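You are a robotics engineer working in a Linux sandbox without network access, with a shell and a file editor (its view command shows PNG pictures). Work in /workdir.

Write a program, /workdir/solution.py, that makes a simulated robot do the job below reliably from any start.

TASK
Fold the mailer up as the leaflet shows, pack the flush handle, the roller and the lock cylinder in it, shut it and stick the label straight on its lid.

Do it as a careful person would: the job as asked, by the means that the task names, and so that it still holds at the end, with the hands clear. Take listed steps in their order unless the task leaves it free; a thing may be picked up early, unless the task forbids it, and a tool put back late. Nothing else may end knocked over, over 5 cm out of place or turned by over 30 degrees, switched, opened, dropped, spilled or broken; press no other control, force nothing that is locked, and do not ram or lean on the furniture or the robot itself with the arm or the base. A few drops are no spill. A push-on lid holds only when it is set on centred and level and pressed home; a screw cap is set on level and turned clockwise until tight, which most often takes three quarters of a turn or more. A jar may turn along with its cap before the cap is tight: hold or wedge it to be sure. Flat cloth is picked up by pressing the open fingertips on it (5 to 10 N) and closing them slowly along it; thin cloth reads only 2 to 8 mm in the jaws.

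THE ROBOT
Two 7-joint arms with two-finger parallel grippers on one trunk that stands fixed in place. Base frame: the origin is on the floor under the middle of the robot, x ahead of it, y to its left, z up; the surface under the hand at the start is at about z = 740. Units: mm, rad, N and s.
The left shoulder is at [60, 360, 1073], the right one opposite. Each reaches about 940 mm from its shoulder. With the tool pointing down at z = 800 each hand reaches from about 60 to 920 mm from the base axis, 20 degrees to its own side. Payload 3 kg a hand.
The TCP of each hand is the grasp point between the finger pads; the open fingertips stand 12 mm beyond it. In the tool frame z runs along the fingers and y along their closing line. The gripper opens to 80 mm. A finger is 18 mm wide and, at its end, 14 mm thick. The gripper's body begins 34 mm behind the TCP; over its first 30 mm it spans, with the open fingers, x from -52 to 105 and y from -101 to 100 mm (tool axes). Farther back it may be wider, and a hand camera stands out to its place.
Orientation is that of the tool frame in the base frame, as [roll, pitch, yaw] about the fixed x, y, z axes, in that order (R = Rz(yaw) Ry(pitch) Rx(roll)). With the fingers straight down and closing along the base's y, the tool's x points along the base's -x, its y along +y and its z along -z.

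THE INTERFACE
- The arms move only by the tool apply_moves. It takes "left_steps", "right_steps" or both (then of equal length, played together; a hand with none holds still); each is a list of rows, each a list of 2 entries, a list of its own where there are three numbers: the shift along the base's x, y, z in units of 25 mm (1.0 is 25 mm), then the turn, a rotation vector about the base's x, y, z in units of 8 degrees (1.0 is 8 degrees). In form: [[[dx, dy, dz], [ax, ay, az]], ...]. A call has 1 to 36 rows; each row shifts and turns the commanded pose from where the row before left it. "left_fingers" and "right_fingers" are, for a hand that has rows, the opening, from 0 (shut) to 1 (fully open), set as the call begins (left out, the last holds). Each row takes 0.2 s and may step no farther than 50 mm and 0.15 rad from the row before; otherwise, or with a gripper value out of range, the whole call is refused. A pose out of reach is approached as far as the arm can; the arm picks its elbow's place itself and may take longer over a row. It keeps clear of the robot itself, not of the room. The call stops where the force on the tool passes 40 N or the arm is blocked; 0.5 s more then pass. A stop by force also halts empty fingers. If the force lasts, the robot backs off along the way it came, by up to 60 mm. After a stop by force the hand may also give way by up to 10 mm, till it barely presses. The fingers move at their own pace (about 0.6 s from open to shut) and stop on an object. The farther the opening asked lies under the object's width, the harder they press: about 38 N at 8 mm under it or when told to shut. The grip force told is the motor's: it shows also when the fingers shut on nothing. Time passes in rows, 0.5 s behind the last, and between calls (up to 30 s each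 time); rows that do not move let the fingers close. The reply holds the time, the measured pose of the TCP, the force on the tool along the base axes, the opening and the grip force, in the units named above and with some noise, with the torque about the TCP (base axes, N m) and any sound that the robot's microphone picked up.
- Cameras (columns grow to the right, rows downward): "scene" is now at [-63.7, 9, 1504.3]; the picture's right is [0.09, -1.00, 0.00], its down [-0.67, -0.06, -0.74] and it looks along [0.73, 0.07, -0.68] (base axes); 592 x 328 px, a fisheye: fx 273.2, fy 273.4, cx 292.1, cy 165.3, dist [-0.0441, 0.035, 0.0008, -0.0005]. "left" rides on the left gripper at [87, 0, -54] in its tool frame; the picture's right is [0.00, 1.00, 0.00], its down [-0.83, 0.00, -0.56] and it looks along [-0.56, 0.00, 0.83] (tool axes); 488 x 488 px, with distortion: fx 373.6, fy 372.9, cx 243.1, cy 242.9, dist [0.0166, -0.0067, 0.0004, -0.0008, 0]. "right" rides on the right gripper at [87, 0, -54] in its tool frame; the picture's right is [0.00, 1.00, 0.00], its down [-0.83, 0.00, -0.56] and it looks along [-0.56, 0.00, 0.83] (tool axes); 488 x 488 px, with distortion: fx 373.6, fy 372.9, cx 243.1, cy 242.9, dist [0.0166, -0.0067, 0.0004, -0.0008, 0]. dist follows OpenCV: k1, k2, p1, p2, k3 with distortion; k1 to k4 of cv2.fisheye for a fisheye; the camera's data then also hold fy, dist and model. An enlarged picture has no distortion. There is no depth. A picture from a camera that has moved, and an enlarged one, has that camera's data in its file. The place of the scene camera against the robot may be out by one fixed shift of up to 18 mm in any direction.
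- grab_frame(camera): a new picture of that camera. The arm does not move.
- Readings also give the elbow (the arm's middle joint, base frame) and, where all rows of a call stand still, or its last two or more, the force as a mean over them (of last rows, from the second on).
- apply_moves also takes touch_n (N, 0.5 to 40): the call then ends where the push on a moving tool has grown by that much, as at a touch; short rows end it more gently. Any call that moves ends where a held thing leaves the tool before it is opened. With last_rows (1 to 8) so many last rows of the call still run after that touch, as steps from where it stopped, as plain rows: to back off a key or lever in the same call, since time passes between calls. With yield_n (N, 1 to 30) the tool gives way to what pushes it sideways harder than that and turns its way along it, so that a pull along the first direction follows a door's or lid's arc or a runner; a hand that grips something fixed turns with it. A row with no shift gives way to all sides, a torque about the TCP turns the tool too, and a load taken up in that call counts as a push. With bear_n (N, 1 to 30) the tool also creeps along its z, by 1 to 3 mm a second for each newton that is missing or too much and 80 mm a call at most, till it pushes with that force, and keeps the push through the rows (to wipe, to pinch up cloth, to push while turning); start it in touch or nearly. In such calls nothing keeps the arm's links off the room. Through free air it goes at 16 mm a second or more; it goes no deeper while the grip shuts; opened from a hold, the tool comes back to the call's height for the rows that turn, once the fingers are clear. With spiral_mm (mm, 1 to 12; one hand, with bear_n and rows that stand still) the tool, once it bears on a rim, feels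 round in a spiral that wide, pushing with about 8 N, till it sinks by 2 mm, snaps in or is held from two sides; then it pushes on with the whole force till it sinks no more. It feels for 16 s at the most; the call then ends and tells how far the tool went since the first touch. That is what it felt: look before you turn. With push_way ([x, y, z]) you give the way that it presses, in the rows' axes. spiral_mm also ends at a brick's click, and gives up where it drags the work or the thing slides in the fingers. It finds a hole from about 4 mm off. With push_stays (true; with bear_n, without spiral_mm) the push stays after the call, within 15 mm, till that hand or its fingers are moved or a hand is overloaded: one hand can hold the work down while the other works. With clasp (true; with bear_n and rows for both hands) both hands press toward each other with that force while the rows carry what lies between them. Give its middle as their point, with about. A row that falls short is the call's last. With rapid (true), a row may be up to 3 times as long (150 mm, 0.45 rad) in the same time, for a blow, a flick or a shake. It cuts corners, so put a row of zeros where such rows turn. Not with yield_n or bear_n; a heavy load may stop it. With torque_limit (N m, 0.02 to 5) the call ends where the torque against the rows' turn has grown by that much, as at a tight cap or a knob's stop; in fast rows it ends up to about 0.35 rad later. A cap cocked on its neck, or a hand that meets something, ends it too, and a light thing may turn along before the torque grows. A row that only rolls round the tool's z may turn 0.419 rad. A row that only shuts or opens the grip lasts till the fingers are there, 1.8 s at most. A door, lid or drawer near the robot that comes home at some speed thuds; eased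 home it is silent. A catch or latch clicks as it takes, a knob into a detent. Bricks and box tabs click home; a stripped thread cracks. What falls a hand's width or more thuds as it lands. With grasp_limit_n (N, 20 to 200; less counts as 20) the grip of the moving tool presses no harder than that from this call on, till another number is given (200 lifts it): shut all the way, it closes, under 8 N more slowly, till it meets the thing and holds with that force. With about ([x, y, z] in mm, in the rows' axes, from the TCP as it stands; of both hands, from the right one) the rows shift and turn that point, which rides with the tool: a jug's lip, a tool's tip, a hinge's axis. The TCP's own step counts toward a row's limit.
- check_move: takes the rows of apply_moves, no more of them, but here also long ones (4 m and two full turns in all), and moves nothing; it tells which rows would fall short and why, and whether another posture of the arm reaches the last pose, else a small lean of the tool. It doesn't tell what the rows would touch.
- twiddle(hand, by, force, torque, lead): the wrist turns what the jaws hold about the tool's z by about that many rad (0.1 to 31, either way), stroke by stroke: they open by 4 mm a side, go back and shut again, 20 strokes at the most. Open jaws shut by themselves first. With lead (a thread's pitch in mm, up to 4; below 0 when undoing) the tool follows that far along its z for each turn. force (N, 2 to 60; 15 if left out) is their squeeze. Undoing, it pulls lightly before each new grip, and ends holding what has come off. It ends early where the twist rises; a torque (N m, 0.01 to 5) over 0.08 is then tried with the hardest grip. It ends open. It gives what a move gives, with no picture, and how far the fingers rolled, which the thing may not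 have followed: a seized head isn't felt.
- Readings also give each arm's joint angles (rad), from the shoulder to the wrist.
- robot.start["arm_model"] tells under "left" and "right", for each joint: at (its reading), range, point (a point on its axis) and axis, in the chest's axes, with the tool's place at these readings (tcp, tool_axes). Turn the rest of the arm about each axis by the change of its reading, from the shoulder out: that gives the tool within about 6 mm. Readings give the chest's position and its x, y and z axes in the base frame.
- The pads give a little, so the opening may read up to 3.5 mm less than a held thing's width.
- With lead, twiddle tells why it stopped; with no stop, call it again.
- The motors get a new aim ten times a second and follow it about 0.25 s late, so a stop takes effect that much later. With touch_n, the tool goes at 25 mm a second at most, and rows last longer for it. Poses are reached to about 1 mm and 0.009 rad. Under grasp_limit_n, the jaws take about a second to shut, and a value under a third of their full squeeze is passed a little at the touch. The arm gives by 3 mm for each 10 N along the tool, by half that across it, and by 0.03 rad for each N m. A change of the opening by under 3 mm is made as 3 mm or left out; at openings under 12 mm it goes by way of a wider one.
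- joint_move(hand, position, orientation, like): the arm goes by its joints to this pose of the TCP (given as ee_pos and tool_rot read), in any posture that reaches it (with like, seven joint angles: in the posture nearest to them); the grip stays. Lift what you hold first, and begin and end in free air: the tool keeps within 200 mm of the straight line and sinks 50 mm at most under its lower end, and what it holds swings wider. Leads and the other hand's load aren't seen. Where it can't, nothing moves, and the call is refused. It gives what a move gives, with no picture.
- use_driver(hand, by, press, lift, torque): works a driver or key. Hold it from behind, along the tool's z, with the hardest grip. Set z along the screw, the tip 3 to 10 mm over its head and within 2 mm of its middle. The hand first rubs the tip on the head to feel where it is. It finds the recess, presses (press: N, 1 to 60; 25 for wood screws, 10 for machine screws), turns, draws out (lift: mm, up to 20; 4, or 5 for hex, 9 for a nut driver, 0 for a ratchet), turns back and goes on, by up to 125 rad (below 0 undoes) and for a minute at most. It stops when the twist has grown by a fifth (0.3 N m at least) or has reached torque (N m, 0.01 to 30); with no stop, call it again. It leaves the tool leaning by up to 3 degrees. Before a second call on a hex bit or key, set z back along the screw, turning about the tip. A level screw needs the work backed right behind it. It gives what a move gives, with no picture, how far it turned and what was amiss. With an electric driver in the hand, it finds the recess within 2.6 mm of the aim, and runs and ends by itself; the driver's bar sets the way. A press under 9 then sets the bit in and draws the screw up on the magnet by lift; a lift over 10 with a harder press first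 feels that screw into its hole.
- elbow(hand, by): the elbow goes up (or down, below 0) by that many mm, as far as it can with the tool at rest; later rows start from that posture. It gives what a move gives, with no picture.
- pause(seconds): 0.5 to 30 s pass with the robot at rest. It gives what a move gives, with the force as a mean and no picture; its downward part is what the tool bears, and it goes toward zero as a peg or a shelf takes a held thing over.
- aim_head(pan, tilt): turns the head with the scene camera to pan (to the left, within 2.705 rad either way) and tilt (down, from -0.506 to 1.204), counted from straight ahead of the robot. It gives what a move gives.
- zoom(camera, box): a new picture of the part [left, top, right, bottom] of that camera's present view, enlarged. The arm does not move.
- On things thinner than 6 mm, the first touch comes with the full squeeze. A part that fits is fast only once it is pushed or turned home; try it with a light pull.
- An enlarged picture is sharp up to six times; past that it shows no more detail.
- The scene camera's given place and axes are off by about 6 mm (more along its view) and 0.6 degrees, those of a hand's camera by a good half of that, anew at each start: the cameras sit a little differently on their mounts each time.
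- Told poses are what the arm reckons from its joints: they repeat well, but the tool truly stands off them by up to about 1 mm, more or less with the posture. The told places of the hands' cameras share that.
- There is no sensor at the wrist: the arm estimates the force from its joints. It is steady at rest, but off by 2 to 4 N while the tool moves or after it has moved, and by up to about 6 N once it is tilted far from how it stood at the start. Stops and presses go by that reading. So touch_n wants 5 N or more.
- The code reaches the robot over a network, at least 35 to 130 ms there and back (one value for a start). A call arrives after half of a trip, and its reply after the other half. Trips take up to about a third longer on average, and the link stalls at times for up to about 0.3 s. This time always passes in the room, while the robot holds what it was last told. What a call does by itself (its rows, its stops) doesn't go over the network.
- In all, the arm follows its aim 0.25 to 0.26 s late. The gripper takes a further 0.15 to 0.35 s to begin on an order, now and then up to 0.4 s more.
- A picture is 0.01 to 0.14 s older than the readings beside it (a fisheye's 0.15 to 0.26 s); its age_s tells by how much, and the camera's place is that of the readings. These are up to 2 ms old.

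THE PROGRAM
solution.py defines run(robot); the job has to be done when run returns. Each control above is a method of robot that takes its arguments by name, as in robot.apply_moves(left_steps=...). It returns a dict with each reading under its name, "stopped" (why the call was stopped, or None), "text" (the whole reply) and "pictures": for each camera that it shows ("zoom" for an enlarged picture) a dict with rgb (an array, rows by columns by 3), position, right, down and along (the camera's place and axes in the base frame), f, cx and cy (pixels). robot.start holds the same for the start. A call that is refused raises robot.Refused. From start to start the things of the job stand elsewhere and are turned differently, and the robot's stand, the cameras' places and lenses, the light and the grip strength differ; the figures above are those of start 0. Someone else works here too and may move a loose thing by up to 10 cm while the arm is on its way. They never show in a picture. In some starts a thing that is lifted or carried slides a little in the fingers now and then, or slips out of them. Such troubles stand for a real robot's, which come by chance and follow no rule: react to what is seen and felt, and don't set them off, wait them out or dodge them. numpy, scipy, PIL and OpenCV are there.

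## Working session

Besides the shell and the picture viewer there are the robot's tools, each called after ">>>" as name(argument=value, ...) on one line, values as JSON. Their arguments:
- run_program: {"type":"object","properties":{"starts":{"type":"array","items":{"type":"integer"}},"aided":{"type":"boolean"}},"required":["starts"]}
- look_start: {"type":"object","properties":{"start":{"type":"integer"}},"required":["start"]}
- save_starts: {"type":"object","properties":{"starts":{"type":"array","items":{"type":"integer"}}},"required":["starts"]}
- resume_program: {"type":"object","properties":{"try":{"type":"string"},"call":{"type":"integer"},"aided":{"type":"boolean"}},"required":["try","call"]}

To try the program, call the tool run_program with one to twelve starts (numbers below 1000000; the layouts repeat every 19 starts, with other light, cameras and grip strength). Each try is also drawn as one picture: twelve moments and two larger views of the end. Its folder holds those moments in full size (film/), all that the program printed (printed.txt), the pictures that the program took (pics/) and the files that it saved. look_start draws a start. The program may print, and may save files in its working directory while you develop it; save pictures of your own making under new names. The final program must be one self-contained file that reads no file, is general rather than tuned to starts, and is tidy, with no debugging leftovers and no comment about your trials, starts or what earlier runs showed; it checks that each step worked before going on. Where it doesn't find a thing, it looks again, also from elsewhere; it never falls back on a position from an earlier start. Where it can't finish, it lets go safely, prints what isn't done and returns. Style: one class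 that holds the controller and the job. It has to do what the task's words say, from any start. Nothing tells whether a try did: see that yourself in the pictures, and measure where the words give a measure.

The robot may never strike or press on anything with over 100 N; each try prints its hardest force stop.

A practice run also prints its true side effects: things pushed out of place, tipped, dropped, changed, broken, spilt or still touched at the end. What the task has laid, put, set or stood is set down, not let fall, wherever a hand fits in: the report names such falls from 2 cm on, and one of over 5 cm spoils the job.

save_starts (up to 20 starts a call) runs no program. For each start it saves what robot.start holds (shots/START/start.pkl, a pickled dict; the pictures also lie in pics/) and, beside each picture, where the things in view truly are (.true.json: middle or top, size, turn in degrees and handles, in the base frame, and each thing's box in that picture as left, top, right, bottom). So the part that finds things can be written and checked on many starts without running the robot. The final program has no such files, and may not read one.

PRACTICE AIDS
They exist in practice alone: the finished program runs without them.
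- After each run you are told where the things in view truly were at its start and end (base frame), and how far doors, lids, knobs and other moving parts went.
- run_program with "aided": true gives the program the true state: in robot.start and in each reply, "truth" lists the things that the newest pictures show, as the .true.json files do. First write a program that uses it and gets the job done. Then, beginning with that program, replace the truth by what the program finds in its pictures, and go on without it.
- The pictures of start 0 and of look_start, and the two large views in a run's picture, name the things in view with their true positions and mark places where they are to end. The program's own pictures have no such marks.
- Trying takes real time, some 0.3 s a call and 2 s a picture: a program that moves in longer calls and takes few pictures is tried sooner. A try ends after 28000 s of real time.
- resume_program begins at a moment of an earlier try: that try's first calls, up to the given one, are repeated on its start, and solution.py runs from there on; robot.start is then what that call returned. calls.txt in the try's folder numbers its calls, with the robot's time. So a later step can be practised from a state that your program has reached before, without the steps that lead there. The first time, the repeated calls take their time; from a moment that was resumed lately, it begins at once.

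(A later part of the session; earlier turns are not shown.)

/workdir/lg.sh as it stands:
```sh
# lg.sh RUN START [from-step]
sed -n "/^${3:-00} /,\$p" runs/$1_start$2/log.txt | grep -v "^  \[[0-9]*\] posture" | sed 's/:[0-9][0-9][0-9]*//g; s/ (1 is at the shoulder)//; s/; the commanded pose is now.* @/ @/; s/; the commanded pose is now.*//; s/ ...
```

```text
truly, at the end (base frame, mm): mailer middle [404.0, -31.0, 741.0], turned -95.0 degrees; label middle [492.0, -458.0, 941.0], turned -67.0 degrees; label feeder middle [517.0, -417.0, 777.0], turned -72.0 degrees; folded blue work t-shirt middle [458.0, 530.0, 769.0], turned -89.0 degrees; folded blue work t-shirt middle [453.0, 532.0, 749.0], turned -91.0 degrees; louvre slat middle [461.0, -695.0, 764.0], turned -90.0 degrees; louvre slat middle [431.0, -695.0, 764.0], turned -90.0 degrees; louvre slat middle [401.0, -695.0, 764.0], turned -90.0 degrees; white keeper strip middle [521.0, -690.0, 746.0], turned -1.0 degrees; mailer right wall top middle [396.0, -136.0, 801.0], turned to 84.1 degrees (shut 90.0, open 0.0); louvre slat middle [371.0, -695.0, 764.0], turned -90.0 degrees; white keeper strip middle [573.0, -690.0, 746.0], turned 1.0 degrees; mailer right outer wall middle [395.0, -139.0, 771.0], turned to 89.6 degrees (shut 90.0, open 0.0); louvre slat middle [341.0, -695.0, 764.0], turned -90.0 degrees; mailer right inner wall middle [396.0, -132.0, 772.0], turned to 95.2 degrees (shut 90.0, open 0.0); mailer right lid wing middle [397.0, -128.0, 776.0], turned to 90.7 degrees (shut 90.0, open 0.0)
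truly, parts that move: mailer right back ear turns from 90 (shut) to 0 (open) degrees: 0 at the start, 0 to 144.6 on the way, 89.5 at the end; mailer right wall top turns from 90 (shut) to 0 (open) degrees: 0 at the start, 0 to 85.3 on the way, 84.1 at the end; mailer right inner wall turns from 90 (shut) to 0 (open) degrees: 0 at the start, 0 to 154.3 on the way, 95.2 at the end; mailer right outer wall turns from 90 (shut) to 0 (open) degrees: 0 at the start, -5.3 to 90.5 on the way, 89.6 at the end; mailer right lid wing turns from 90 (shut) to 0 (open) degrees: 0 at the start, 0 to 152.3 on the way, 90.7 at the end; mailer left inner wall turns from 90 (shut) to 0 (open) degrees: 0 at the start, 0 to 154.2 on the way, 91.9 at the end; mailer right front ear turns from 90 (shut) to 0 (open) degrees: -0 at the start, -10.3 to 137.8 on the way, 89.5 at the end; mailer left back ear turns from 90 (shut) to 0 (open) degrees: 0 at the start, 0 to 145.5 on the way, 89.5 at the end
Trouble in standing the front wall upright: not folded far enough: front
Trouble in standing the front wall upright: not folded far enough: front
Trouble in standing the front wall upright: not folded far enough: front
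Trouble in sticking the label on: a hand fell short of its way
Trouble in sticking the label on: a hand fell short of its way
Trouble in sticking the label on: a hand fell short of its way
Trouble in sticking the label on: a hand fell short of its way
Not done: sticking the label on, pressing the label down

start 37: the program ran to its end; ended at 1095 s after 535 calls; force stops 3, the hardest at 40 N; side effects: none; picture: runs/093_start37/film.png
truly, at the start (base frame, mm): mailer middle [516.0, -83.0, 741.0], turned -71.0 degrees; flush handle middle [670.0, 201.0, 748.0], turned 27.0 degrees; mailer inside top [520.0, -82.0, 743.0], turned -71.0 degrees; roller middle [457.0, 225.0, 748.0], turned 106.0 degrees; lock cylinder middle [528.0, 199.0, 747.0], turned -114.0 degrees; label middle [619.0, -436.0, 815.0], turned -55.0 degrees; mailer right front ear middle [478.0, -233.0, 741.0], turned to -0.0 degrees (shut 90.0, open 0.0); mailer right wall top middle [571.0, -244.0, 741.0], turned to 0.0 degrees (shut 90.0, open 0.0); mailer right inner wall middle [582.0, -275.0, 741.0], turned to 0.0 degrees (shut 90.0, open 0.0); mailer right outer wall middle [561.0, -213.0, 741.0], turned to 0.0 degrees (shut 90.0, open 0.0); label feeder middle [650.0, -414.0, 777.0], turned -55.0 degrees; mailer right back ear middle [638.0, -178.0, 741.0], turned to 0.0 degrees (shut 90.0, open 0.0); mailer front wall middle [435.0, -111.0, 741.0], turned to 0.0 degrees (shut 90.0, open 0.0); mailer left back ear middle [554.0, 67.0, 741.0], turned to 0.0 degrees (shut 90.0, open 0.0); mailer left inner wall middle [450.0, 109.0, 741.0], turned to 0.0 degrees (shut 90.0, open 0.0); mailer back wall middle [597.0, -55.0, 741.0], turned to -0.0 degrees (shut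 90.0, open 0.0)
truly, at the end (base frame, mm): mailer middle [461.0, -24.0, 741.0], turned -93.0 degrees; label middle [456.0, -44.0, 800.0], turned -93.0 degrees; folded blue work t-shirt middle [558.0, 530.0, 769.0], turned -89.0 degrees; label feeder middle [650.0, -414.0, 777.0], turned -55.0 degrees; folded blue work t-shirt middle [553.0, 532.0, 749.0], turned -91.0 degrees; louvre slat middle [471.0, -695.0, 764.0], turned -90.0 degrees; louvre slat middle [501.0, -695.0, 764.0], turned -90.0 degrees; louvre slat middle [441.0, -695.0, 764.0], turned -90.0 degrees; louvre slat middle [531.0, -695.0, 764.0], turned -90.0 degrees; mailer right wall top middle [456.0, -129.0, 801.0], turned to 85.7 degrees (shut 90.0, open 0.0); louvre slat middle [411.0, -695.0, 764.0], turned -90.0 degrees; louvre slat middle [561.0, -695.0, 764.0], turned -90.0 degrees; louvre slat middle [381.0, -695.0, 764.0], turned -90.0 degrees; mailer right outer wall middle [456.0, -132.0, 771.0], turned to 89.5 degrees (shut 90.0, open 0.0); mailer left wall top middle [466.0, 81.0, 801.0], turned to 86.7 degrees (shut 90.0, open 0.0); mailer right inner wall middle [456.0, -125.0, 772.0], turned to 93.6 degrees (shut 90.0, open 0.0)
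truly, parts that move: mailer right front ear turns from 90 (shut) to 0 (open) degrees: -0 at the start, -12.3 to 137.6 on the way, 89.5 at the end; mailer right wall top turns from 90 (shut) to 0 (open) degrees: 0 at the start, 0 to 88.3 on the way, 85.7 at the end; mailer right inner wall turns from 90 (shut) to 0 (open) degrees: 0 at the start, 0 to 154.3 on the way, 93.6 at the end; mailer right outer wall turns from 90 (shut) to 0 (open) degrees: 0 at the start, -8.3 to 90.5 on the way, 89.5 at the end; mailer right back ear turns from 90 (shut) to 0 (open) degrees: 0 at the start, 0 to 146.7 on the way, 89.5 at the end; mailer front wall turns from 90 (shut) to 0 (open) degrees: 0 at the start, 0 to 142.2 on the way, 89.5 at the end; mailer left back ear turns from 90 (shut) to 0 (open) degrees: 0 at the start, 0 to 144.5 on the way, 89.5 at the end; mailer left inner wall turns from 90 (shut) to 0 (open) degrees: 0 at the start, 0 to 154.4 on the way, 92.5 at the end

start 38: the program ran to its end; ended at 1255 s after 579 calls; force stops 4, the hardest at 40 N; side effects: none; picture: runs/093_start38/film.png
truly, at the start (base frame, mm): mailer middle [426.0, -71.0, 741.0], turned -112.0 degrees; flush handle middle [552.0, 188.0, 748.0], turned 176.0 degrees; mailer inside top [429.0, -72.0, 743.0], turned -112.0 degrees; roller middle [304.0, 232.0, 748.0], turned -121.0 degrees; lock cylinder middle [402.0, 248.0, 747.0], turned -85.0 degrees; label middle [359.0, -407.0, 815.0], turned -96.0 degrees; mailer right lid wing middle [541.0, -244.0, 741.0], turned to 0.0 degrees (shut 90.0, open 0.0); mailer tuck flap middle [659.0, -163.0, 741.0], turned to -0.0 degrees (shut 90.0, open 0.0); mailer lid middle [584.0, -134.0, 741.0], turned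 to -0.0 degrees (shut 90.0, open 0.0); mailer right back ear middle [457.0, -223.0, 741.0], turned to 0.0 degrees (shut 90.0, open 0.0); label feeder middle [397.0, -411.0, 777.0], turned -96.0 degrees; mailer back wall middle [506.0, -103.0, 741.0], turned to -0.0 degrees (shut 90.0, open 0.0); mailer right outer wall middle [375.0, -199.0, 741.0], turned to 0.0 degrees (shut 90.0, open 0.0); mailer right wall top middle [363.0, -230.0, 741.0], turned to 0.0 degrees (shut 90.0, open 0.0); mailer right inner wall middle [351.0, -260.0, 741.0], turned to 0.0 degrees (shut 90.0, open 0.0); mailer left inner wall middle [500.0, 118.0, 741.0], turned to 0.0 degrees (shut 90.0, open 0.0)
truly, at the end (base frame, mm): mailer middle [423.0, -30.0, 741.0], turned -92.0 degrees; label middle [431.0, -56.0, 800.0], turned -93.0 degrees; label feeder middle [397.0, -411.0, 777.0], turned -96.0 degrees; folded blue work t-shirt middle [458.0, 580.0, 769.0], turned -89.0 degrees; folded blue work t-shirt middle [453.0, 582.0, 749.0], turned -91.0 degrees; louvre slat middle [461.0, -645.0, 764.0], turned -90.0 degrees; louvre slat middle [431.0, -645.0, 764.0], turned -90.0 degrees; louvre slat middle [401.0, -645.0, 764.0], turned -90.0 degrees; white keeper strip middle [521.0, -640.0, 746.0], turned -1.0 degrees; louvre slat middle [371.0, -645.0, 764.0], turned -90.0 degrees; white keeper strip middle [573.0, -640.0, 746.0], turned 1.0 degrees; louvre slat middle [341.0, -645.0, 764.0], turned -90.0 degrees; louvre slat middle [311.0, -645.0, 764.0], turned -90.0 degrees; mailer right wall top middle [419.0, -135.0, 801.0], turned to 84.3 degrees (shut 90.0, open 0.0); louvre slat middle [281.0, -645.0, 764.0], turned -90.0 degrees; mailer right outer wall middle [419.0, -138.0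, 771.0], turned to 89.6 degrees (shut 90.0, open 0.0)
truly, parts that move: mailer right lid wing turns from 90 (shut) to 0 (open) degrees: 0 at the start, 0 to 150.5 on the way, 89.5 at the end; mailer tuck flap turns from 90 (shut) to 0 (open) degrees: -0 at the start, -0.9 to 113.5 on the way, 88 at the end; mailer lid turns from 90 (shut) to 0 (open) degrees: -0 at the start, -89.2 to 91.5 on the way, 91.5 at the end; mailer right back ear turns from 90 (shut) to 0 (open) degrees: 0 at the start, 0 to 146.9 on the way, 89.5 at the end; mailer back wall turns from 90 (shut) to 0 (open) degrees: -0 at the start, -0 to 91.3 on the way, 90.9 at the end; mailer right outer wall turns from 90 (shut) to 0 (open) degrees: 0 at the start, -8.6 to 90.4 on the way, 89.6 at the end; mailer right wall top turns from 90 (shut) to 0 (open) degrees: 0 at the start, 0 to 86.9 on the way, 84.3 at the end; mailer right inner wall turns from 90 (shut) to 0 (open) degrees: 0 at the start, 0 to 154.3 on the way, 95 at the end
Trouble in pressing the label down: stopped in row 36 (right hand): the force on the tool passed its limit at 
Trouble in pressing the label down: stopped in row 9 (right hand): the force on the tool passed its limit at 4
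Trouble in pressing the label down: stopped in row 9 (right hand): the force on the tool passed its limit at 4

start 41: the program ran to its end; ended at 114 s after 75 calls; force stops 0; side effects: none; picture: runs/093_start41/film.png
truly, at the start (base frame, mm): mailer middle [476.0, -72.0, 741.0], turned 133.0 degrees; flush handle middle [442.0, 304.0, 748.0], turned -145.0 degrees; mailer inside top [473.0, -75.0, 743.0], turned 133.0 degrees; roller middle [335.0, 265.0, 748.0], turned 96.0 degrees; lock cylinder middle [551.0, 308.0, 747.0], turned -66.0 degrees; label middle [354.0, -407.0, 815.0], turned -86.0 degrees; mailer left inner wall middle [614.0, -221.0, 741.0], turned to 0.0 degrees (shut 90.0, open 0.0); mailer left wall top middle [592.0, -198.0, 741.0], turned to 0.0 degrees (shut 90.0, open 0.0); mailer left outer wall middle [570.0, -173.0, 741.0], turned to -0.0 degrees (shut 90.0, open 0.0); mailer left front ear middle [626.0, -110.0, 741.0], turned to -0.0 degrees (shut 90.0, open 0.0); mailer left back ear middle [502.0, -225.0, 741.0], turned to 0.0 degrees (shut 90.0, open 0.0); mailer front wall middle [539.0, -14.0, 741.0], turned to 0.0 degrees (shut 90.0, open 0.0); mailer right front ear middle [450.0, 81.0, 741.0], turned to -0.0 degrees (shut 90.0, open 0.0); mailer left lid wing middle [431.0, -275.0, 741.0], turned to 0.0 degrees (shut 90.0, open 0.0); mailer back wall middle [413.0, -131.0, 741.0], turned to -0.0 degrees (shut 90.0, open 0.0); mailer right inner wall middle [338.0, 77.0, 741.0], turned to 0.0 degrees (shut 90.0, open 0.0)
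truly, at the end (base frame, mm): mailer middle [476.0, -72.0, 741.0], turned 133.0 degrees; flush handle middle [442.0, 304.0, 748.0], turned -145.0 degrees; mailer inside top [473.0, -75.0, 743.0], turned 133.0 degrees; roller middle [335.0, 265.0, 748.0], turned 96.0 degrees; lock cylinder middle [551.0, 308.0, 747.0], turned -66.0 degrees; label middle [354.0, -407.0, 815.0], turned -86.0 degrees; label feeder middle [392.0, -404.0, 777.0], turned -86.0 degrees; folded blue work t-shirt middle [508.0, 580.0, 769.0], turned -89.0 degrees; louvre slat middle [481.0, -645.0, 764.0], turned -90.0 degrees; louvre slat middle [451.0, -645.0, 764.0], turned -90.0 degrees; louvre slat middle [511.0, -645.0, 764.0], turned -90.0 degrees; louvre slat middle [421.0, -645.0, 764.0], turned -90.0 degrees; louvre slat middle [391.0, -645.0, 764.0], turned -90.0 degrees; folded blue work t-shirt middle [503.0, 582.0, 749.0], turned -91.0 degrees; white keeper strip middle [571.0, -640.0, 746.0], turned -1.0 degrees; louvre slat middle [361.0, -645.0, 764.0], turned -90.0 degrees
truly, parts that move: mailer left inner wall turns from 90 (shut) to 0 (open) degrees: 0 at the start, 0 to 0 on the way, 0 at the end; mailer left wall top turns from 90 (shut) to 0 (open) degrees: 0 at the start, 0 to 0 on the way, 0 at the end; mailer left outer wall turns from 90 (shut) to 0 (open) degrees: -0 at the start, -0 to -0 on the way, -0 at the end; mailer left front ear turns from 90 (shut) to 0 (open) degrees: -0 at the start, -0 to -0 on the way, -0 at the end; mailer left back ear turns from 90 (shut) to 0 (open) degrees: 0 at the start, 0 to 0 on the way, 0 at the end; mailer front wall turns from 90 (shut) to 0 (open) degrees: 0 at the start, 0 to 0 on the way, 0 at the end; mailer right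 front ear turns from 90 (shut) to 0 (open) degrees: -0 at the start, -0 to -0 on the way, -0 at the end; mailer left lid wing turns from 90 (shut) to 0 (open) degrees: 0 at the start, 0 to 0 on the way, 0 at the end
Trouble in finding the blank: the pictures do not agree on the blank
Trouble in finding the blank: the pictures do not agree on the blank
Trouble in finding the blank: the pictures do not agree on the blank
Trouble in finding the blank: the pictures do not agree on the blank
Not done: finding the blank, making room, creasing the right inner wall, creasing the left inner wall, creasin

start 47: the program ran to its end; ended at 1242 s after 585 calls; force stops 6, the hardest at 40 N; side effects: none; picture: runs/093_start47/film.png
truly, at the start (base frame, mm): mailer middle [395.0, -150.0, 741.0], turned -77.0 degrees; flush handle middle [588.0, 89.0, 748.0], turned 38.0 degrees; mailer inside top [399.0, -149.0, 743.0], turned -77.0 degrees; roller middle [361.0, 120.0, 748.0], turned 20.0 degrees; lock cylinder middle [462.0, 160.0, 747.0], turned -110.0 degrees; label middle [400.0, -534.0, 815.0], turned -117.0 degrees; mailer right back ear middle [506.0, -258.0, 741.0], turned to 0.0 degrees (shut 90.0, open 0.0); mailer right inner wall middle [440.0, -348.0, 741.0], turned to 0.0 degrees (shut 90.0, open 0.0); mailer right wall top middle [433.0, -317.0, 741.0], turned to 0.0 degrees (shut 90.0, open 0.0); mailer right outer wall middle [426.0, -285.0, 741.0], turned to -0.0 degrees (shut 90.0, open 0.0); mailer right lid wing middle [588.0, -228.0, 741.0], turned to 0.0 degrees (shut 90.0, open 0.0); mailer right front ear middle [341.0, -296.0, 741.0], turned to -0.0 degrees (shut 90.0, open 0.0); mailer back wall middle [479.0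, -131.0, 741.0], turned to -0.0 degrees (shut 90.0, open 0.0); label feeder middle [433.0, -551.0, 777.0], turned -117.0 degrees; mailer lid middle [561.0, -112.0, 741.0], turned to -0.0 degrees (shut 90.0, open 0.0); leaflet middle [806.0, -213.0, 873.0], turned -87.0 degrees
truly, at the end (base frame, mm): mailer middle [414.0, -69.0, 741.0], turned -98.0 degrees; label middle [409.0, -96.0, 800.0], turned -98.0 degrees; folded blue work t-shirt middle [458.0, 430.0, 769.0], turned -89.0 degrees; label feeder middle [433.0, -551.0, 777.0], turned -117.0 degrees; folded blue work t-shirt middle [453.0, 432.0, 749.0], turned -91.0 degrees; mailer right wall top middle [399.0, -173.0, 801.0], turned to 84.8 degrees (shut 90.0, open 0.0); mailer right outer wall middle [398.0, -177.0, 771.0], turned to 89.5 degrees (shut 90.0, open 0.0); mailer right inner wall middle [399.0, -170.0, 772.0], turned to 94.5 degrees (shut 90.0, open 0.0); mailer right lid wing middle [401.0, -166.0, 776.0], turned to 89.0 degrees (shut 90.0, open 0.0); mailer right front ear middle [367.0, -169.0, 770.0], turned to 89.5 degrees (shut 90.0, open 0.0); louvre slat middle [461.0, -795.0, 764.0], turned -90.0 degrees; louvre slat middle [431.0, -795.0, 764.0], turned -90.0 degrees; louvre slat middle [401.0, -795.0, 764.0], turned -90.0 degrees; white keeper strip middle [521.0, -790.0, 746.0], turned -1.0 degrees; louvre slat middle [371.0, -795.0, 764.0], turned -90.0 degrees; white keeper strip middle [573.0, -790.0, 746.0], turned 1.0 degrees
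truly, parts that move: mailer right back ear turns from 90 (shut) to 0 (open) degrees: 0 at the start, 0 to 144.4 on the way, 89.5 at the end; mailer right inner wall turns from 90 (shut) to 0 (open) degrees: 0 at the start, 0 to 154.3 on the way, 94.5 at the end; mailer right wall top turns from 90 (shut) to 0 (open) degrees: 0 at the start, -1.4 to 86.5 on the way, 84.8 at the end; mailer right outer wall turns from 90 (shut) to 0 (open) degrees: -0 at the start, -9 to 90.5 on the way, 89.5 at the end; mailer right lid wing turns from 90 (shut) to 0 (open) degrees: 0 at the start, 0 to 148.2 on the way, 89 at the end; mailer right front ear turns from 90 (shut) to 0 (open) degrees: -0 at the start, -13.1 to 137.6 on the way, 89.5 at the end; mailer back wall turns from 90 (shut) to 0 (open) degrees: -0 at the start, -0.1 to 91.3 on the way, 90.9 at the end; mailer lid turns from 90 (shut) to 0 (open) degrees: -0 at the start, -89.5 to 91.5 on the way, 91.5 at the end
Trouble in creasing the right inner wall: stopped in row 3 (right hand): the force on the tool passed its limi
Trouble in creasing the right inner wall: not folded far enough: right inner

start 50: the program ran to its end; ended at 1132 s after 552 calls; force stops 0; side effects: none; picture: runs/093_start50/film.png
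truly, at the start (base frame, mm): mailer middle [455.0, 38.0, 741.0], turned 170.0 degrees; flush handle middle [520.0, 229.0, 748.0], turned 95.0 degrees; mailer inside top [454.0, 34.0, 743.0], turned 170.0 degrees; roller middle [632.0, 227.0, 748.0], turned -18.0 degrees; lock cylinder middle [430.0, 285.0, 747.0], turned -82.0 degrees; label middle [429.0, -385.0, 815.0], turned -90.0 degrees; mailer left lid wing middle [542.0, -151.0, 741.0], turned to 0.0 degrees (shut 90.0, open 0.0); mailer left back ear middle [568.0, -68.0, 741.0], turned to 0.0 degrees (shut 90.0, open 0.0); mailer lid middle [426.0, -130.0, 741.0], turned to -0.0 degrees (shut 90.0, open 0.0); mailer back wall middle [440.0, -47.0, 741.0], turned to -0.0 degrees (shut 90.0, open 0.0); mailer left outer wall middle [591.0, 14.0, 741.0], turned to -0.0 degrees (shut 90.0, open 0.0); mailer left wall top middle [623.0, 8.0, 741.0], turned to 0.0 degrees (shut 90.0, open 0.0); mailer left inner wall middle [655.0, 3.0, 741.0], turned to 0.0 degrees (shut 90.0, open 0.0); mailer tuck flap middle [412.0, -210.0, 741.0], turned to -0.0 degrees (shut 90.0, open 0.0); leaflet middle [805.0, -50.0, 873.0], turned -90.0 degrees; folded blue work t-shirt middle [458.0, 580.0, 769.0], turned -89.0 degrees
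truly, at the end (base frame, mm): mailer middle [427.0, -4.0, 741.0], turned -96.0 degrees; label middle [420.0, -29.0, 800.0], turned -96.0 degrees; label feeder middle [467.0, -385.0, 777.0], turned -90.0 degrees; folded blue work t-shirt middle [458.0, 580.0, 769.0], turned -89.0 degrees; folded blue work t-shirt middle [453.0, 582.0, 749.0], turned -91.0 degrees; louvre slat middle [461.0, -645.0, 764.0], turned -90.0 degrees; louvre slat middle [431.0, -645.0, 764.0], turned -90.0 degrees; louvre slat middle [401.0, -645.0, 764.0], turned -90.0 degrees; white keeper strip middle [521.0, -640.0, 746.0], turned -1.0 degrees; louvre slat middle [371.0, -645.0, 764.0], turned -90.0 degrees; white keeper strip middle [573.0, -640.0, 746.0], turned 1.0 degrees; mailer right wall top middle [415.0, -109.0, 801.0], turned to 84.0 degrees (shut 90.0, open 0.0); mailer left wall top middle [438.0, 100.0, 801.0], turned to 86.7 degrees (shut 90.0, open 0.0); louvre slat middle [341.0, -645.0, 764.0], turned -90.0 degrees; mailer right outer wall middle [415.0, -112.0, 771.0], turned to 89.6 degrees (shut 90.0, open 0.0); louvre slat middle [311.0, -645.0, 764.0], turned -90.0 degrees
truly, parts that move: mailer left lid wing turns from 90 (shut) to 0 (open) degrees: 0 at the start, -9.8 to 151.7 on the way, 90.2 at the end; mailer left back ear turns from 90 (shut) to 0 (open) degrees: 0 at the start, 0 to 146.2 on the way, 89.5 at the end; mailer lid turns from 90 (shut) to 0 (open) degrees: -0 at the start, -89.2 to 91.5 on the way, 91.5 at the end; mailer back wall turns from 90 (shut) to 0 (open) degrees: -0 at the start, -0.1 to 91.3 on the way, 90.9 at the end; mailer left outer wall turns from 90 (shut) to 0 (open) degrees: -0 at the start, -0.8 to 90.5 on the way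, 89.5 at the end; mailer left wall top turns from 90 (shut) to 0 (open) degrees: 0 at the start, 0 to 88.6 on the way, 86.7 at the end; mailer left inner wall turns from 90 (shut) to 0 (open) degrees: 0 at the start, 0 to 154.3 on the way, 92.6 at the end; mailer tuck flap turns from 90 (shut) to 0 (open) degrees: -0 at the start, -0.2 to 114 on the way, 88.1 at the end

start 42: the program ran to its end; ended at 1184 s after 541 calls; force stops 0; side effects: none; picture: runs/093_start42/film.png
truly, at the start (base frame, mm): mailer middle [330.0, -131.0, 741.0], turned -94.0 degrees; flush handle middle [569.0, 73.0, 748.0], turned -69.0 degrees; mailer inside top [334.0, -132.0, 743.0], turned -94.0 degrees; roller middle [312.0, 189.0, 748.0], turned 89.0 degrees; lock cylinder middle [479.0, 169.0, 747.0], turned -104.0 degrees; label middle [499.0, -429.0, 815.0], turned -59.0 degrees; leaflet middle [868.0, -66.0, 873.0], turned -104.0 degrees; label feeder middle [532.0, -409.0, 777.0], turned -59.0 degrees; mailer right lid wing middle [492.0, -262.0, 741.0], turned to 0.0 degrees (shut 90.0, open 0.0); mailer left lid wing middle [509.0, -26.0, 741.0], turned to 0.0 degrees (shut 90.0, open 0.0); mailer tuck flap middle [581.0, -150.0, 741.0], turned to -0.0 degrees (shut 90.0, open 0.0); mailer lid middle [500.0, -144.0, 741.0], turned to -0.0 degrees (shut 90.0, open 0.0); mailer right back ear middle [405.0, -267.0, 741.0], turned to 0.0 degrees (shut 90.0, open 0.0); mailer left back ear middle [424.0, -8.0, 741.0], turned to 0.0 degrees (shut 90.0, open 0.0); mailer back wall middle [416.0, -138.0, 741.0], turned to -0.0 degrees (shut 90.0, open 0.0); mailer right outer wall middle [320.0, -269.0, 741.0], turned to 0.0 degrees (shut 90.0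, open 0.0)
truly, at the end (base frame, mm): mailer middle [461.0, -20.0, 741.0], turned -96.0 degrees; label middle [454.0, -38.0, 800.0], turned -96.0 degrees; label feeder middle [532.0, -409.0, 777.0], turned -59.0 degrees; folded blue work t-shirt middle [458.0, 480.0, 769.0], turned -89.0 degrees; folded blue work t-shirt middle [453.0, 482.0, 749.0], turned -91.0 degrees; mailer right wall top middle [450.0, -125.0, 801.0], turned to 78.7 degrees (shut 90.0, open 0.0); mailer right outer wall middle [450.0, -128.0, 771.0], turned to 89.6 degrees (shut 90.0, open 0.0); mailer left wall top middle [472.0, 84.0, 801.0], turned to 86.7 degrees (shut 90.0, open 0.0); mailer right inner wall middle [450.0, -121.0, 773.0], turned to 100.4 degrees (shut 90.0, open 0.0); mailer right lid wing middle [451.0, -117.0, 776.0], turned to 90.0 degrees (shut 90.0, open 0.0); mailer right front ear middle [418.0, -121.0, 770.0], turned to 89.5 degrees (shut 90.0, open 0.0); mailer left outer wall middle [473.0, 88.0, 771.0], turned to 89.5 degrees (shut 90.0, open 0.0); mailer left front ear middle [441.0, 88.0, 770.0], turned to 89.5 degrees (shut 90.0, open 0.0); mailer left inner wall middle [472.0, 81.0, 772.0], turned to 92.6 degrees (shut 90.0, open 0.0); mailer left lid wing middle [472.0, 76.0, 777.0], turned to 90.1 degrees (shut 90.0, open 0.0); louvre slat middle [461.0, -745.0, 764.0], turned -90.0 degrees
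truly, parts that move: mailer right lid wing turns from 90 (shut) to 0 (open) degrees: 0 at the start, 0 to 151.4 on the way, 90 at the end; mailer left lid wing turns from 90 (shut) to 0 (open) degrees: 0 at the start, -8 to 151.5 on the way, 90.1 at the end; mailer tuck flap turns from 90 (shut) to 0 (open) degrees: -0 at the start, -0.2 to 114.5 on the way, 88.1 at the end; mailer lid turns from 90 (shut) to 0 (open) degrees: -0 at the start, -88.8 to 91.5 on the way, 91.5 at the end; mailer right back ear turns from 90 (shut) to 0 (open) degrees: 0 at the start, 0 to 147.3 on the way, 89.5 at the end; mailer left back ear turns from 90 (shut) to 0 (open) degrees: 0 at the start, 0 to 144.6 on the way, 89.5 at the end; mailer back wall turns from 90 (shut) to 0 (open) degrees: -0 at the start, -0.1 to 91.3 on the way, 90.9 at the end; mailer right outer wall turns from 90 (shut) to 0 (open) degrees: 0 at the start, -6.9 to 90.5 on the way, 89.6 at the end
```

```bash
cd /workdir; cp -r src src_v4; W=170 sh lg.sh 093 27 04; echo; cat runs/093_start41/log.txt | cut -c1-150 | head
```

```text
04 creasing the front wall @138 t=235 cpu=12
  [140] suit left 0.37 True [519. 118. 810.] rock_forward
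  [142] suit right 0.15 True [ 513. -233.  810.] rock_forward
  [148] ease right 0.17 [-1.3  1.   1.7  2.8 -1.7  1.1  1.6] rock_forward
  [150] ease left 0.45 [ 1.4  0.4 -0.7  2.9  0.3 -0.5  0.5] rock_forward
  [155] look 0.78 moved[0. 0. 0.] err[ 0.4 -0.3 -0. ]  Ltop=7(-4) Linner=83(+11) Rinner=84(+8)
05 folding the right back ear @155 t=281 cpu=14
  [173] look 0.88 moved[-2.4 -2.7  0. ] err[ 1.2 -0.5 -0.1]  Linner=83(+10) Rbe=88(+1) Rinner=84(+8)
06 folding the left back ear @173 t=322 cpu=14
  [192] look 0.83 moved[-1.2  0.5  0.1] err[ 1.2 -1.2 -0.1]  Ltop=7(-6) Linner=83(+9) Rinner=84(+8)
07 raising the front wall @192 t=364 cpu=15
  [207] look 0.89 moved[0.8 1.2 0.1] err[-0.2 -1.2  0.1]  Ltop=7(-7) Linner=83(+8) Rinner=84(+8)
08 standing the front wall upright @207 t=416 cpu=15
  [227] look 0.84 moved[-0.8 -1.8 -0.1] err[ 0.7 -0.5  0. ]  Ltop=7(-6) Linner=83(+9) Rfe=-1(+1) Rinner=74(+2)
Trouble in standing the front wall upright: not folded far enough: front
  [229] look 0.86 moved[-0.7  0.5 -0. ] err[ 1.2 -0.7  0.1]  Ltop=7(-6) Linner=83(+9) Rfe=-1(+0)
  [236] suit left 0.46 True [379. 125. 815.] pinch
  [249] look 0.88 moved[-1.2 -1.3 -0.1] err[-0.7 -1.5  0.4]  Ltop=7(-7) Linner=83(+8) Rfe=-1(-1)
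09 folding the left front ear @249 t=524 cpu=19
  [269] look 0.88 moved[-0.3 -1.5  0.6] err[ 0.5 -0.7 -0.3]  Ltop=7(-7) Linner=83(+8)
10 folding the right front ear @269 t=571 cpu=19
  [277] suit right 0.59 True [ 390. -176.  830.] pinch
  [290] look 0.84 moved[0.5 1.7 0.3] err[-0.3 -1.1 -0.2]  Linner=74(+2) Rfe=80(+2)
11 rolling up the right side @290 t=619 cpu=20
  [307] look 0.87 moved[ 0.3 -1.9  0.2] err[ 0.3 -0.8 -0.1]  front=82(-1) back=27(-1)
  [325] STOP stopped in row 3 (right hand): the held thing left the tool @ roll_side < fold_right_side
        l p[-120.   15.   36.] e[ 1.  -1.7  4.7] F[-1.  1.  2.] o2.7 q[-0.7  1.   1.1  2.3 -1.6  0.8  1.2] | r p[101.  -8.  38.] e[ 2.2 -0.3 -1. ] F[-0.  0.  2.] o17.2 q[
  [331] STOP stopped in row 1 (right hand): the force on the tool passed its limit at 40 N (the reading @ roll_side < fold_right_side
        l p[-119.   17.   36.] e[1.7 0.7 4.1] F[-1. -1.  1.] o2.7 q[-0.7  1.   1.1  2.3 -1.6  0.8  1.2] | r p[106.  -6.  30.] e[ 1.8  2.5 -6.3] F[-3.  3.  4.] o9.0 q[-0.8
  [333] STOP stopped in row 1 (right hand): the force on the tool passed its limit at 40 N (the reading @ roll_side < fold_right_side
        l p[-119.   17.   36.] e[1.4 0.6 4.1] F[-1. -1.  3.] o2.7 q[-0.7  1.   1.1  2.3 -1.6  0.8  1.3] | r p[106.  -5.  30.] e[ 1.3  2.5 -6.4] F[1. 1. 2.] o9.0 q[-0.8  0
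  [336] STOP stopped in row 2 (right hand): the force on the tool passed its limit at 40 N (the reading @ roll_side < fold_right_side
        l p[-119.   17.   36.] e[1.6 0.5 4.1] F[-1.  1.  2.] o2.7 q[-0.7  1.   1.1  2.3 -1.6  0.8  1.3] | r p[105.  -5.  30.] e[ 1.   3.2 -5.5] F[ 1. -1.  4.] o10.6 q[-0.
  [339] STOP stopped in row 1 (right hand): the force on the tool passed its limit at 40 N (the reading @ roll_side < fold_right_side
        l p[-120.   17.   36.] e[1.3 0.1 4.4] F[-0.  1.  2.] o2.7 q[-0.7  1.   1.1  2.3 -1.6  0.8  1.2] | r p[106.  -4.  30.] e[ 1.5  3.6 -6.4] F[-0.  0.  1.] o9.0 q[-0.8
  [342] raised at roll_side < fold_right_side
Trouble in rolling up the right side: the right wall did not click home
  [347] look 0.81 moved[-1.3 -2.2 -0.9] err[-0.9 -0.   0.6]  Router=49(+1) Rtop=33(+7) Rinner=76(-4)
  [352] STOP stopped in row 1 (right hand): the force on the tool passed its limit at 40 N (the reading @ pinch < hold_front < fold_right_side
        r p[ 68. -57.  59.] e[-0.4  0.   8.9] F[1. 2. 0.] o16.1 q[-1.2  1.4  1.1  2.6 -1.8  0.7 -0.2]
  [352] raised at pinch < hold_front < fold_right_side
Trouble in rolling up the right side: stopped in row 1 (right hand): the force on the tool passed its limit at 40 N (the readings are from after the stop)
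  [358] look 0.82 moved[  1.9 -27.    0.4] err[-1.9 -0.6  0.4]  Rbe=94(-2) Router=51(+0) Rtop=39(+9) Rinner=71(+1)
  [368] raised at check_grip < pinch < raise_back_wall < fold_right_side
Trouble in rolling up the right side: the card is not in the fingers
  [375] look 0.04 moved[74.9 -2.4 26.6] err[-74.9   2.4 -26.6] tilt42 front=68(+14) back=42(+1) Lbe=62(+8) Lfe=80(+1)
Trouble in rolling up the right side: the mailer does not look as it should
Not done: rolling up the right side, rolling up the left side, folding the tuck, folding the left wing, folding the right wing, packing the flush handle, packing the roll
end @377 t=785

00 finding the blank @0 t=0 cpu=1
  [18] raised at survey:1033
Trouble in finding the blank: the pictures do not agree on the blank
  [36] raised at survey:1033
Trouble in finding the blank: the pictures do not agree on the blank
  [54] raised at survey:1033
Trouble in finding the blank: the pictures do not agree on the blank
  [58] posture left 0 off 0.01
  [73] raised at survey:1033
Trouble in finding the blank: the pictures do not agree on the blank
```

```bash
cd /workdir && W=170 sh lg.sh 093 33 04 | grep -v " ease \| suit "; echo; W=170 sh lg.sh 093 36 07 | sed -n '1,22p;/^21 /,$p' | head -60
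```

```text
04 creasing the front wall @125 t=221 cpu=12
  [138] STOP stopped in row 13 (left hand): the force on the tool passed its limit at 40 N (the reading @ rock_forward
        l p[-242.   15.   86.] e[ 4.3 17.3  0.2] F[ 3.  0. -0.] o2.7 q[ 1.   0.3 -0.6  2.4  0.4  0.8  0.1] | r p[103.  68.  86.] e[ 1.6 15.9 -0.1] F[-1.  1.  1.] o2.8 q[-
  [138] raised at rock_forward
Trouble in creasing the front wall: stopped in row 13 (left hand): the force on the tool passed its limit at 40 N (the readings are from after the stop)
  [141] look 0.79 moved[-1. 15. -8.] err[ 0.7 -1.9 -0. ]  Linner=91(+3)
05 folding the right back ear @141 t=270 cpu=14
  [160] look 0.89 moved[-1.7 -3.1  0. ] err[ 1.4 -1.5  0.1]  Rbe=87(+0)
06 folding the left back ear @160 t=314 cpu=14
  [179] look 0.90 moved[-0.4  1.5 -0.1] err[ 1.8 -1.8 -0.1]  
07 raising the front wall @179 t=357 cpu=15
  [194] look 0.90 moved[0.2 1.8 0.1] err[ 0.6 -1.3 -0.2]  
08 standing the front wall upright @194 t=408 cpu=15
  [215] look 0.88 moved[-0.6 -1.7  0.2] err[ 0.7 -1.4 -0.3]  Lfe=-1(+1) Rinner=74(+0)
Trouble in standing the front wall upright: not folded far enough: front
  [217] look 0.92 moved[-0.7  1.4  0.3] err[ 0.5 -1.2 -0.3]  Lfe=-1(-1)
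09 folding the left front ear @217 t=472 cpu=17
  [237] look 0.90 moved[ 0.5 -0.8 -0.7] err[ 0.5 -1.5  0.3]  
10 folding the right front ear @237 t=520 cpu=18
  [259] look 0.92 moved[-1.5  1.5 -0.3] err[ 0.7 -1.1  0.1]  Linner=77(-2)
11 rolling up the right side @259 t=574 cpu=19
  [277] look 0.86 moved[-0.7 -0.9 -0.1] err[ 0.9 -1.2 -0. ]  front=83(+0) back=21(-1) Rfe=80(+0)
  [301] heard: click, click roll_side < fold_right_side
  [307] look 0.81 moved[-4.9  3.2 -4. ] err[ 1.  -0.7 -0.7]  Lfe=79(+0) Rtop=86(+4)
12 rolling up the left side @307 t=678 cpu=20
  [339] heard: click, click roll_side < fold_left_side
  [346] look 0.87 moved[-2.   0.7 -0.3] err[ 0.8 -1.8 -0. ]  Lfe=90(+0) Louter=90(+0) Ltop=87(+2)
13 folding the tuck @346 t=760 cpu=21
  [368] look 0.84 moved[-0.8  1.8  0. ] err[ 0.9 -1.6 -0.3]  back=90(+0) lid=-53(+2) tuck=67(+1) Lbe=90(+0) Linner=92(-3)
14 folding the left wing @368 t=811 cpu=22
  [384] look 0.86 moved[-1.9  1.6  0.3] err[ 0.8 -1.  -0.2]  Lwing=90(+1)
15 folding the right wing @384 t=856 cpu=23
  [400] look 0.85 moved[-0.8  1.   0.2] err[ 1.2 -1.2 -0.1]  Rwing=90(-1)
16 packing the flush handle @400 t=900 cpu=24
  [413] STOP stopped in row 7 (left hand): the force on the tool changed by as much as was asked; the c @ set_down < pack
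        l p[-53.   6.  39.] e[  0.2   0.  -48.1] F[ 2. -0.  0.] o31.6 q[-0.6  1.1  1.2  2.4 -1.7  0.9 -0.1]
  [419] in_tray flush handle True (array([-37.3,   8. ,  11. ]), 0, -1)
  [421] look 0.85 moved[-0.2  1.2  0.1] err[ 0.5 -1.3 -0.1]  
17 packing the roller @421 t=932 cpu=25
  [440] in_tray roller True (array([65.3,  9.7, 11. ]), 0, -86)
  [442] look 0.85 moved[-0.5 -1.7  0.1] err[ 0.5 -1.   0.2]  Router=90(+0)
18 packing the lock cylinder @442 t=964 cpu=26
  [442] aside lock cylinder [312.3 197.1  59. ] [268.  35.  90.] 35
  [467] NOT unmoved [ 418.5   -9.  -103.8] [433.0, -7.0, -112.0] unmoved < pack
  [467] raised at pack
Trouble in packing the lock cylinder: the mailer has been moved
  [469] STOP stopped in row 4 (left hand): the force on the tool changed by as much as was asked; the c @ set_down < get_clear
        l p[  -7. -159.   16.] e[ -1.3   0.1 -30.5] F[ 2. -0. -1.] o59.9 q[-0.3  0.8  1.   2.6 -1.5  0.7  2. ]
  [473] look 0.83 moved[14.5  2.  -8.2] err[ 0.6 -1.   0.2]  
  [476] in_tray lock cylinder False (array([  22.2, -173.8,    7. ]), 8, 21)
  [479] locate lock cylinder [266.7  34.1  84.2] changed 5 err [ 2.7 -1.9] -5
  [481] locate lock cylinder [269.   34.8  88.7] changed 5 err [ 5.  -1.2] -0
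  [487] NOT unmoved [ 433.6   -8.  -111.8] [449.0, -8.0, -121.0] unmoved < pack
  [487] raised at pack
Trouble in packing the lock cylinder: the mailer has been moved
  [493] look 0.86 moved[15.4  0.  -9.2] err[ 1.1 -0.9 -0. ]  
  [496] in_tray lock cylinder False (array([  56.4, -180.9,    7. ]), 8, 30)
  [501] locate lock cylinder [268.9  35.8  94.3] changed 6 err [ 2.9 -0.2] 5
  [507] NOT unmoved [ 450.1   -8.9 -121. ] [468.0, -11.0, -131.0] unmoved < pack
  [507] raised at pack
Trouble in packing the lock cylinder: the mailer has been moved
  [513] look 0.88 moved[ 17.9  -2.1 -10. ] err[ 1.1 -1.4 -0.6]  
  [516] in_tray lock cylinder False (array([  97.9, -183.3,    7. ]), 8, 45)
  [519] locate lock cylinder [263.7  35.7  92.6] changed 5 err [-3.3 -0.3] -0
  [527] NOT unmoved [ 469.1  -12.4 -131.6] [486.0, -15.0, -140.0] unmoved < pack
  [527] raised at pack
Trouble in packing the lock cylinder: the mailer has been moved
Not done: packing the lock cylinder, raising the lid, shutting the lid, sticking the label on, pressing the label down
end @533 t=1115

07 raising the front wall @182 t=347 cpu=14
  [184] suit left 0.48 True [305. -92. 813.] pinch
  [197] look 0.89 moved[0.8 0.3 0.3] err[ 0.7 -0.  -0.2]  Linner=84(+8) Rinner=84(+6)
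08 standing the front wall upright @197 t=400 cpu=15
  [205] suit left 0.30 True [354. 130. 819.] pinch
  [218] look 0.87 moved[ 0.3 -1.   0.2] err[ 0.6 -0.2 -0.4]  Linner=84(+8) Rinner=74(+2)
Trouble in standing the front wall upright: not folded far enough: front
  [220] look 0.87 moved[-0.6  0.2  0.4] err[ 0.9 -0.2 -0.3]  Linner=84(+8)
  [227] suit left 0.30 True [338. 129. 816.] pinch
  [240] look 0.88 moved[-0.9 -2.8  0.3] err[ 0.5  0.  -0.4]  Linner=84(+8)
Trouble in standing the front wall upright: not folded far enough: front
  [242] look 0.86 moved[-0.5 -0.   0.4] err[ 0.6 -0.1 -0.4]  Linner=84(+8)
  [249] suit left 0.31 True [338. 126. 816.] pinch
  [262] look 0.88 moved[-0.6 -1.9  0.4] err[ 0.9 -0.5 -0.5]  Linner=84(+8)
Trouble in standing the front wall upright: not folded far enough: front
  [264] look 0.87 moved[-0.9  0.5  0.5] err[ 1.3 -0.4 -0.4]  Linner=84(+8)
  [271] suit left 0.31 True [339. 124. 816.] pinch
  [284] look 0.89 moved[-2.3 -1.6  0.4] err[ 1.2 -0.2 -0.2]  Linner=84(+8)
09 folding the left front ear @284 t=621 cpu=22
  [291] suit left 0.57 True [347. 114. 830.] pinch
  [304] look 0.89 moved[-0.2 -1.8  0.2] err[ 0.3 -0.2 -0.3]  Linner=84(+8)
10 folding the right front ear @304 t=668 cpu=23
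21 sticking the label on @575 t=1232 cpu=35
  [576] label 60.5 None (array([388.1, 107.7,  75. ]), -72.0, 0, 'rel 23') 
  [577] label 75.0 [ 480.6 -426.6  288. ] ([480.0, -429.0, 815.0], -72.0, 0, 'rel 23') mine 22.6
  [589] look 0.78 moved[-0.1  2.4 -0.3] err[ 0.4 -1.3  0.4]  
  hold (25, -1)
  [591] REFUSED joint_move it found no way there; nothing moved
  [592] unreachable right: row 5, 6, 7, 8, 9, 10, 11, 12, 13, 14 (row 5: joint 3, 7 at its end; short by 97.0 mm a
  [593] REFUSED joint_move it found no way there; nothing moved
  [594] unreachable right: row 5, 6, 7, 8, 9, 10, 11, 12, 13, 14 (row 5: joint 3, 7 at its end; short by 97.0 mm a
  [595] REFUSED joint_move it found no way there; nothing moved
  [596] unreachable right: row 5, 6, 7, 8, 9, 10, 11, 12, 13, 14 (row 5: joint 3, 7 at its end; short by 97.0 mm a
  [597] REFUSED joint_move it found no way there; nothing moved
  [598] unreachable right: row 5, 6, 7, 8, 9, 10, 11, 12, 13, 14 (row 5: joint 3, 7 at its end; short by 97.0 mm a
  [598] suit right -23.07 False [411. -53. 919.] lay_label < lay_label
  [599] ! right hand out of reach, approached as far as the arm can: row 14 (row 14: joint 3, 7 at its end; short by 25.0 mm and 0.105 rad) travel < lay_label < lay_label
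  [599] raised at travel < lay_label < lay_label < put_label_on
Trouble in sticking the label on: a hand fell short of its way
  [602] look 0.67 moved[-0.4  1.3 -0.4] err[ 0.5 -0.   0.4]  
  hold (25, -1)
  [603] REFUSED joint_move it found no way there; nothing moved
  [604] unreachable right: row 5, 6, 7, 8, 9, 10, 11, 12, 13, 14 (row 5: joint 3, 7 at its end; short by 96.0 mm a
  [605] REFUSED joint_move it found no way there; nothing moved
  [606] unreachable right: row 5, 6, 7, 8, 9, 10, 11, 12, 13, 14 (row 5: joint 3, 7 at its end; short by 96.0 mm a
  [607] REFUSED joint_move it found no way there; nothing moved
  [608] unreachable right: row 5, 6, 7, 8, 9, 10, 11, 12, 13, 14 (row 5: joint 3, 7 at its end; short by 96.0 mm a
  [609] REFUSED joint_move it found no way there; nothing moved
  [610] unreachable right: row 5, 6, 7, 8, 9, 10, 11, 12, 13, 14 (row 5: joint 3, 7 at its end; short by 96.0 mm a
  [610] suit right -22.05 False [411. -52. 919.] lay_label < lay_label
  [611] ! right hand out of reach, approached as far as the arm can: row 14 (row 14: joint 3, 7 at its end; short by 22.0 mm and 0.087 rad) travel < lay_label < lay_label
  [611] raised at travel < lay_label < lay_label < put_label_on
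Trouble in sticking the label on: a hand fell short of its way
  [614] look 0.70 moved[-0.5  0.  -0.4] err[ 0.3 -2.1  0.5]  
  hold (25, -1)
  [615] REFUSED joint_move it found no way there; nothing moved
  [616] unreachable right: row 5, 6, 7, 8, 9, 10, 11, 12, 13, 14 (row 5: joint 3, 7 at its end; short by 88.0 mm a
  [617] REFUSED joint_move it found no way there; nothing moved
  [618] unreachable right: row 5, 6, 7, 8, 9, 10, 11, 12, 13, 14 (row 5: joint 3, 7 at its end; short by 88.0 mm a
  [619] REFUSED joint_move it found no way there; nothing moved
```

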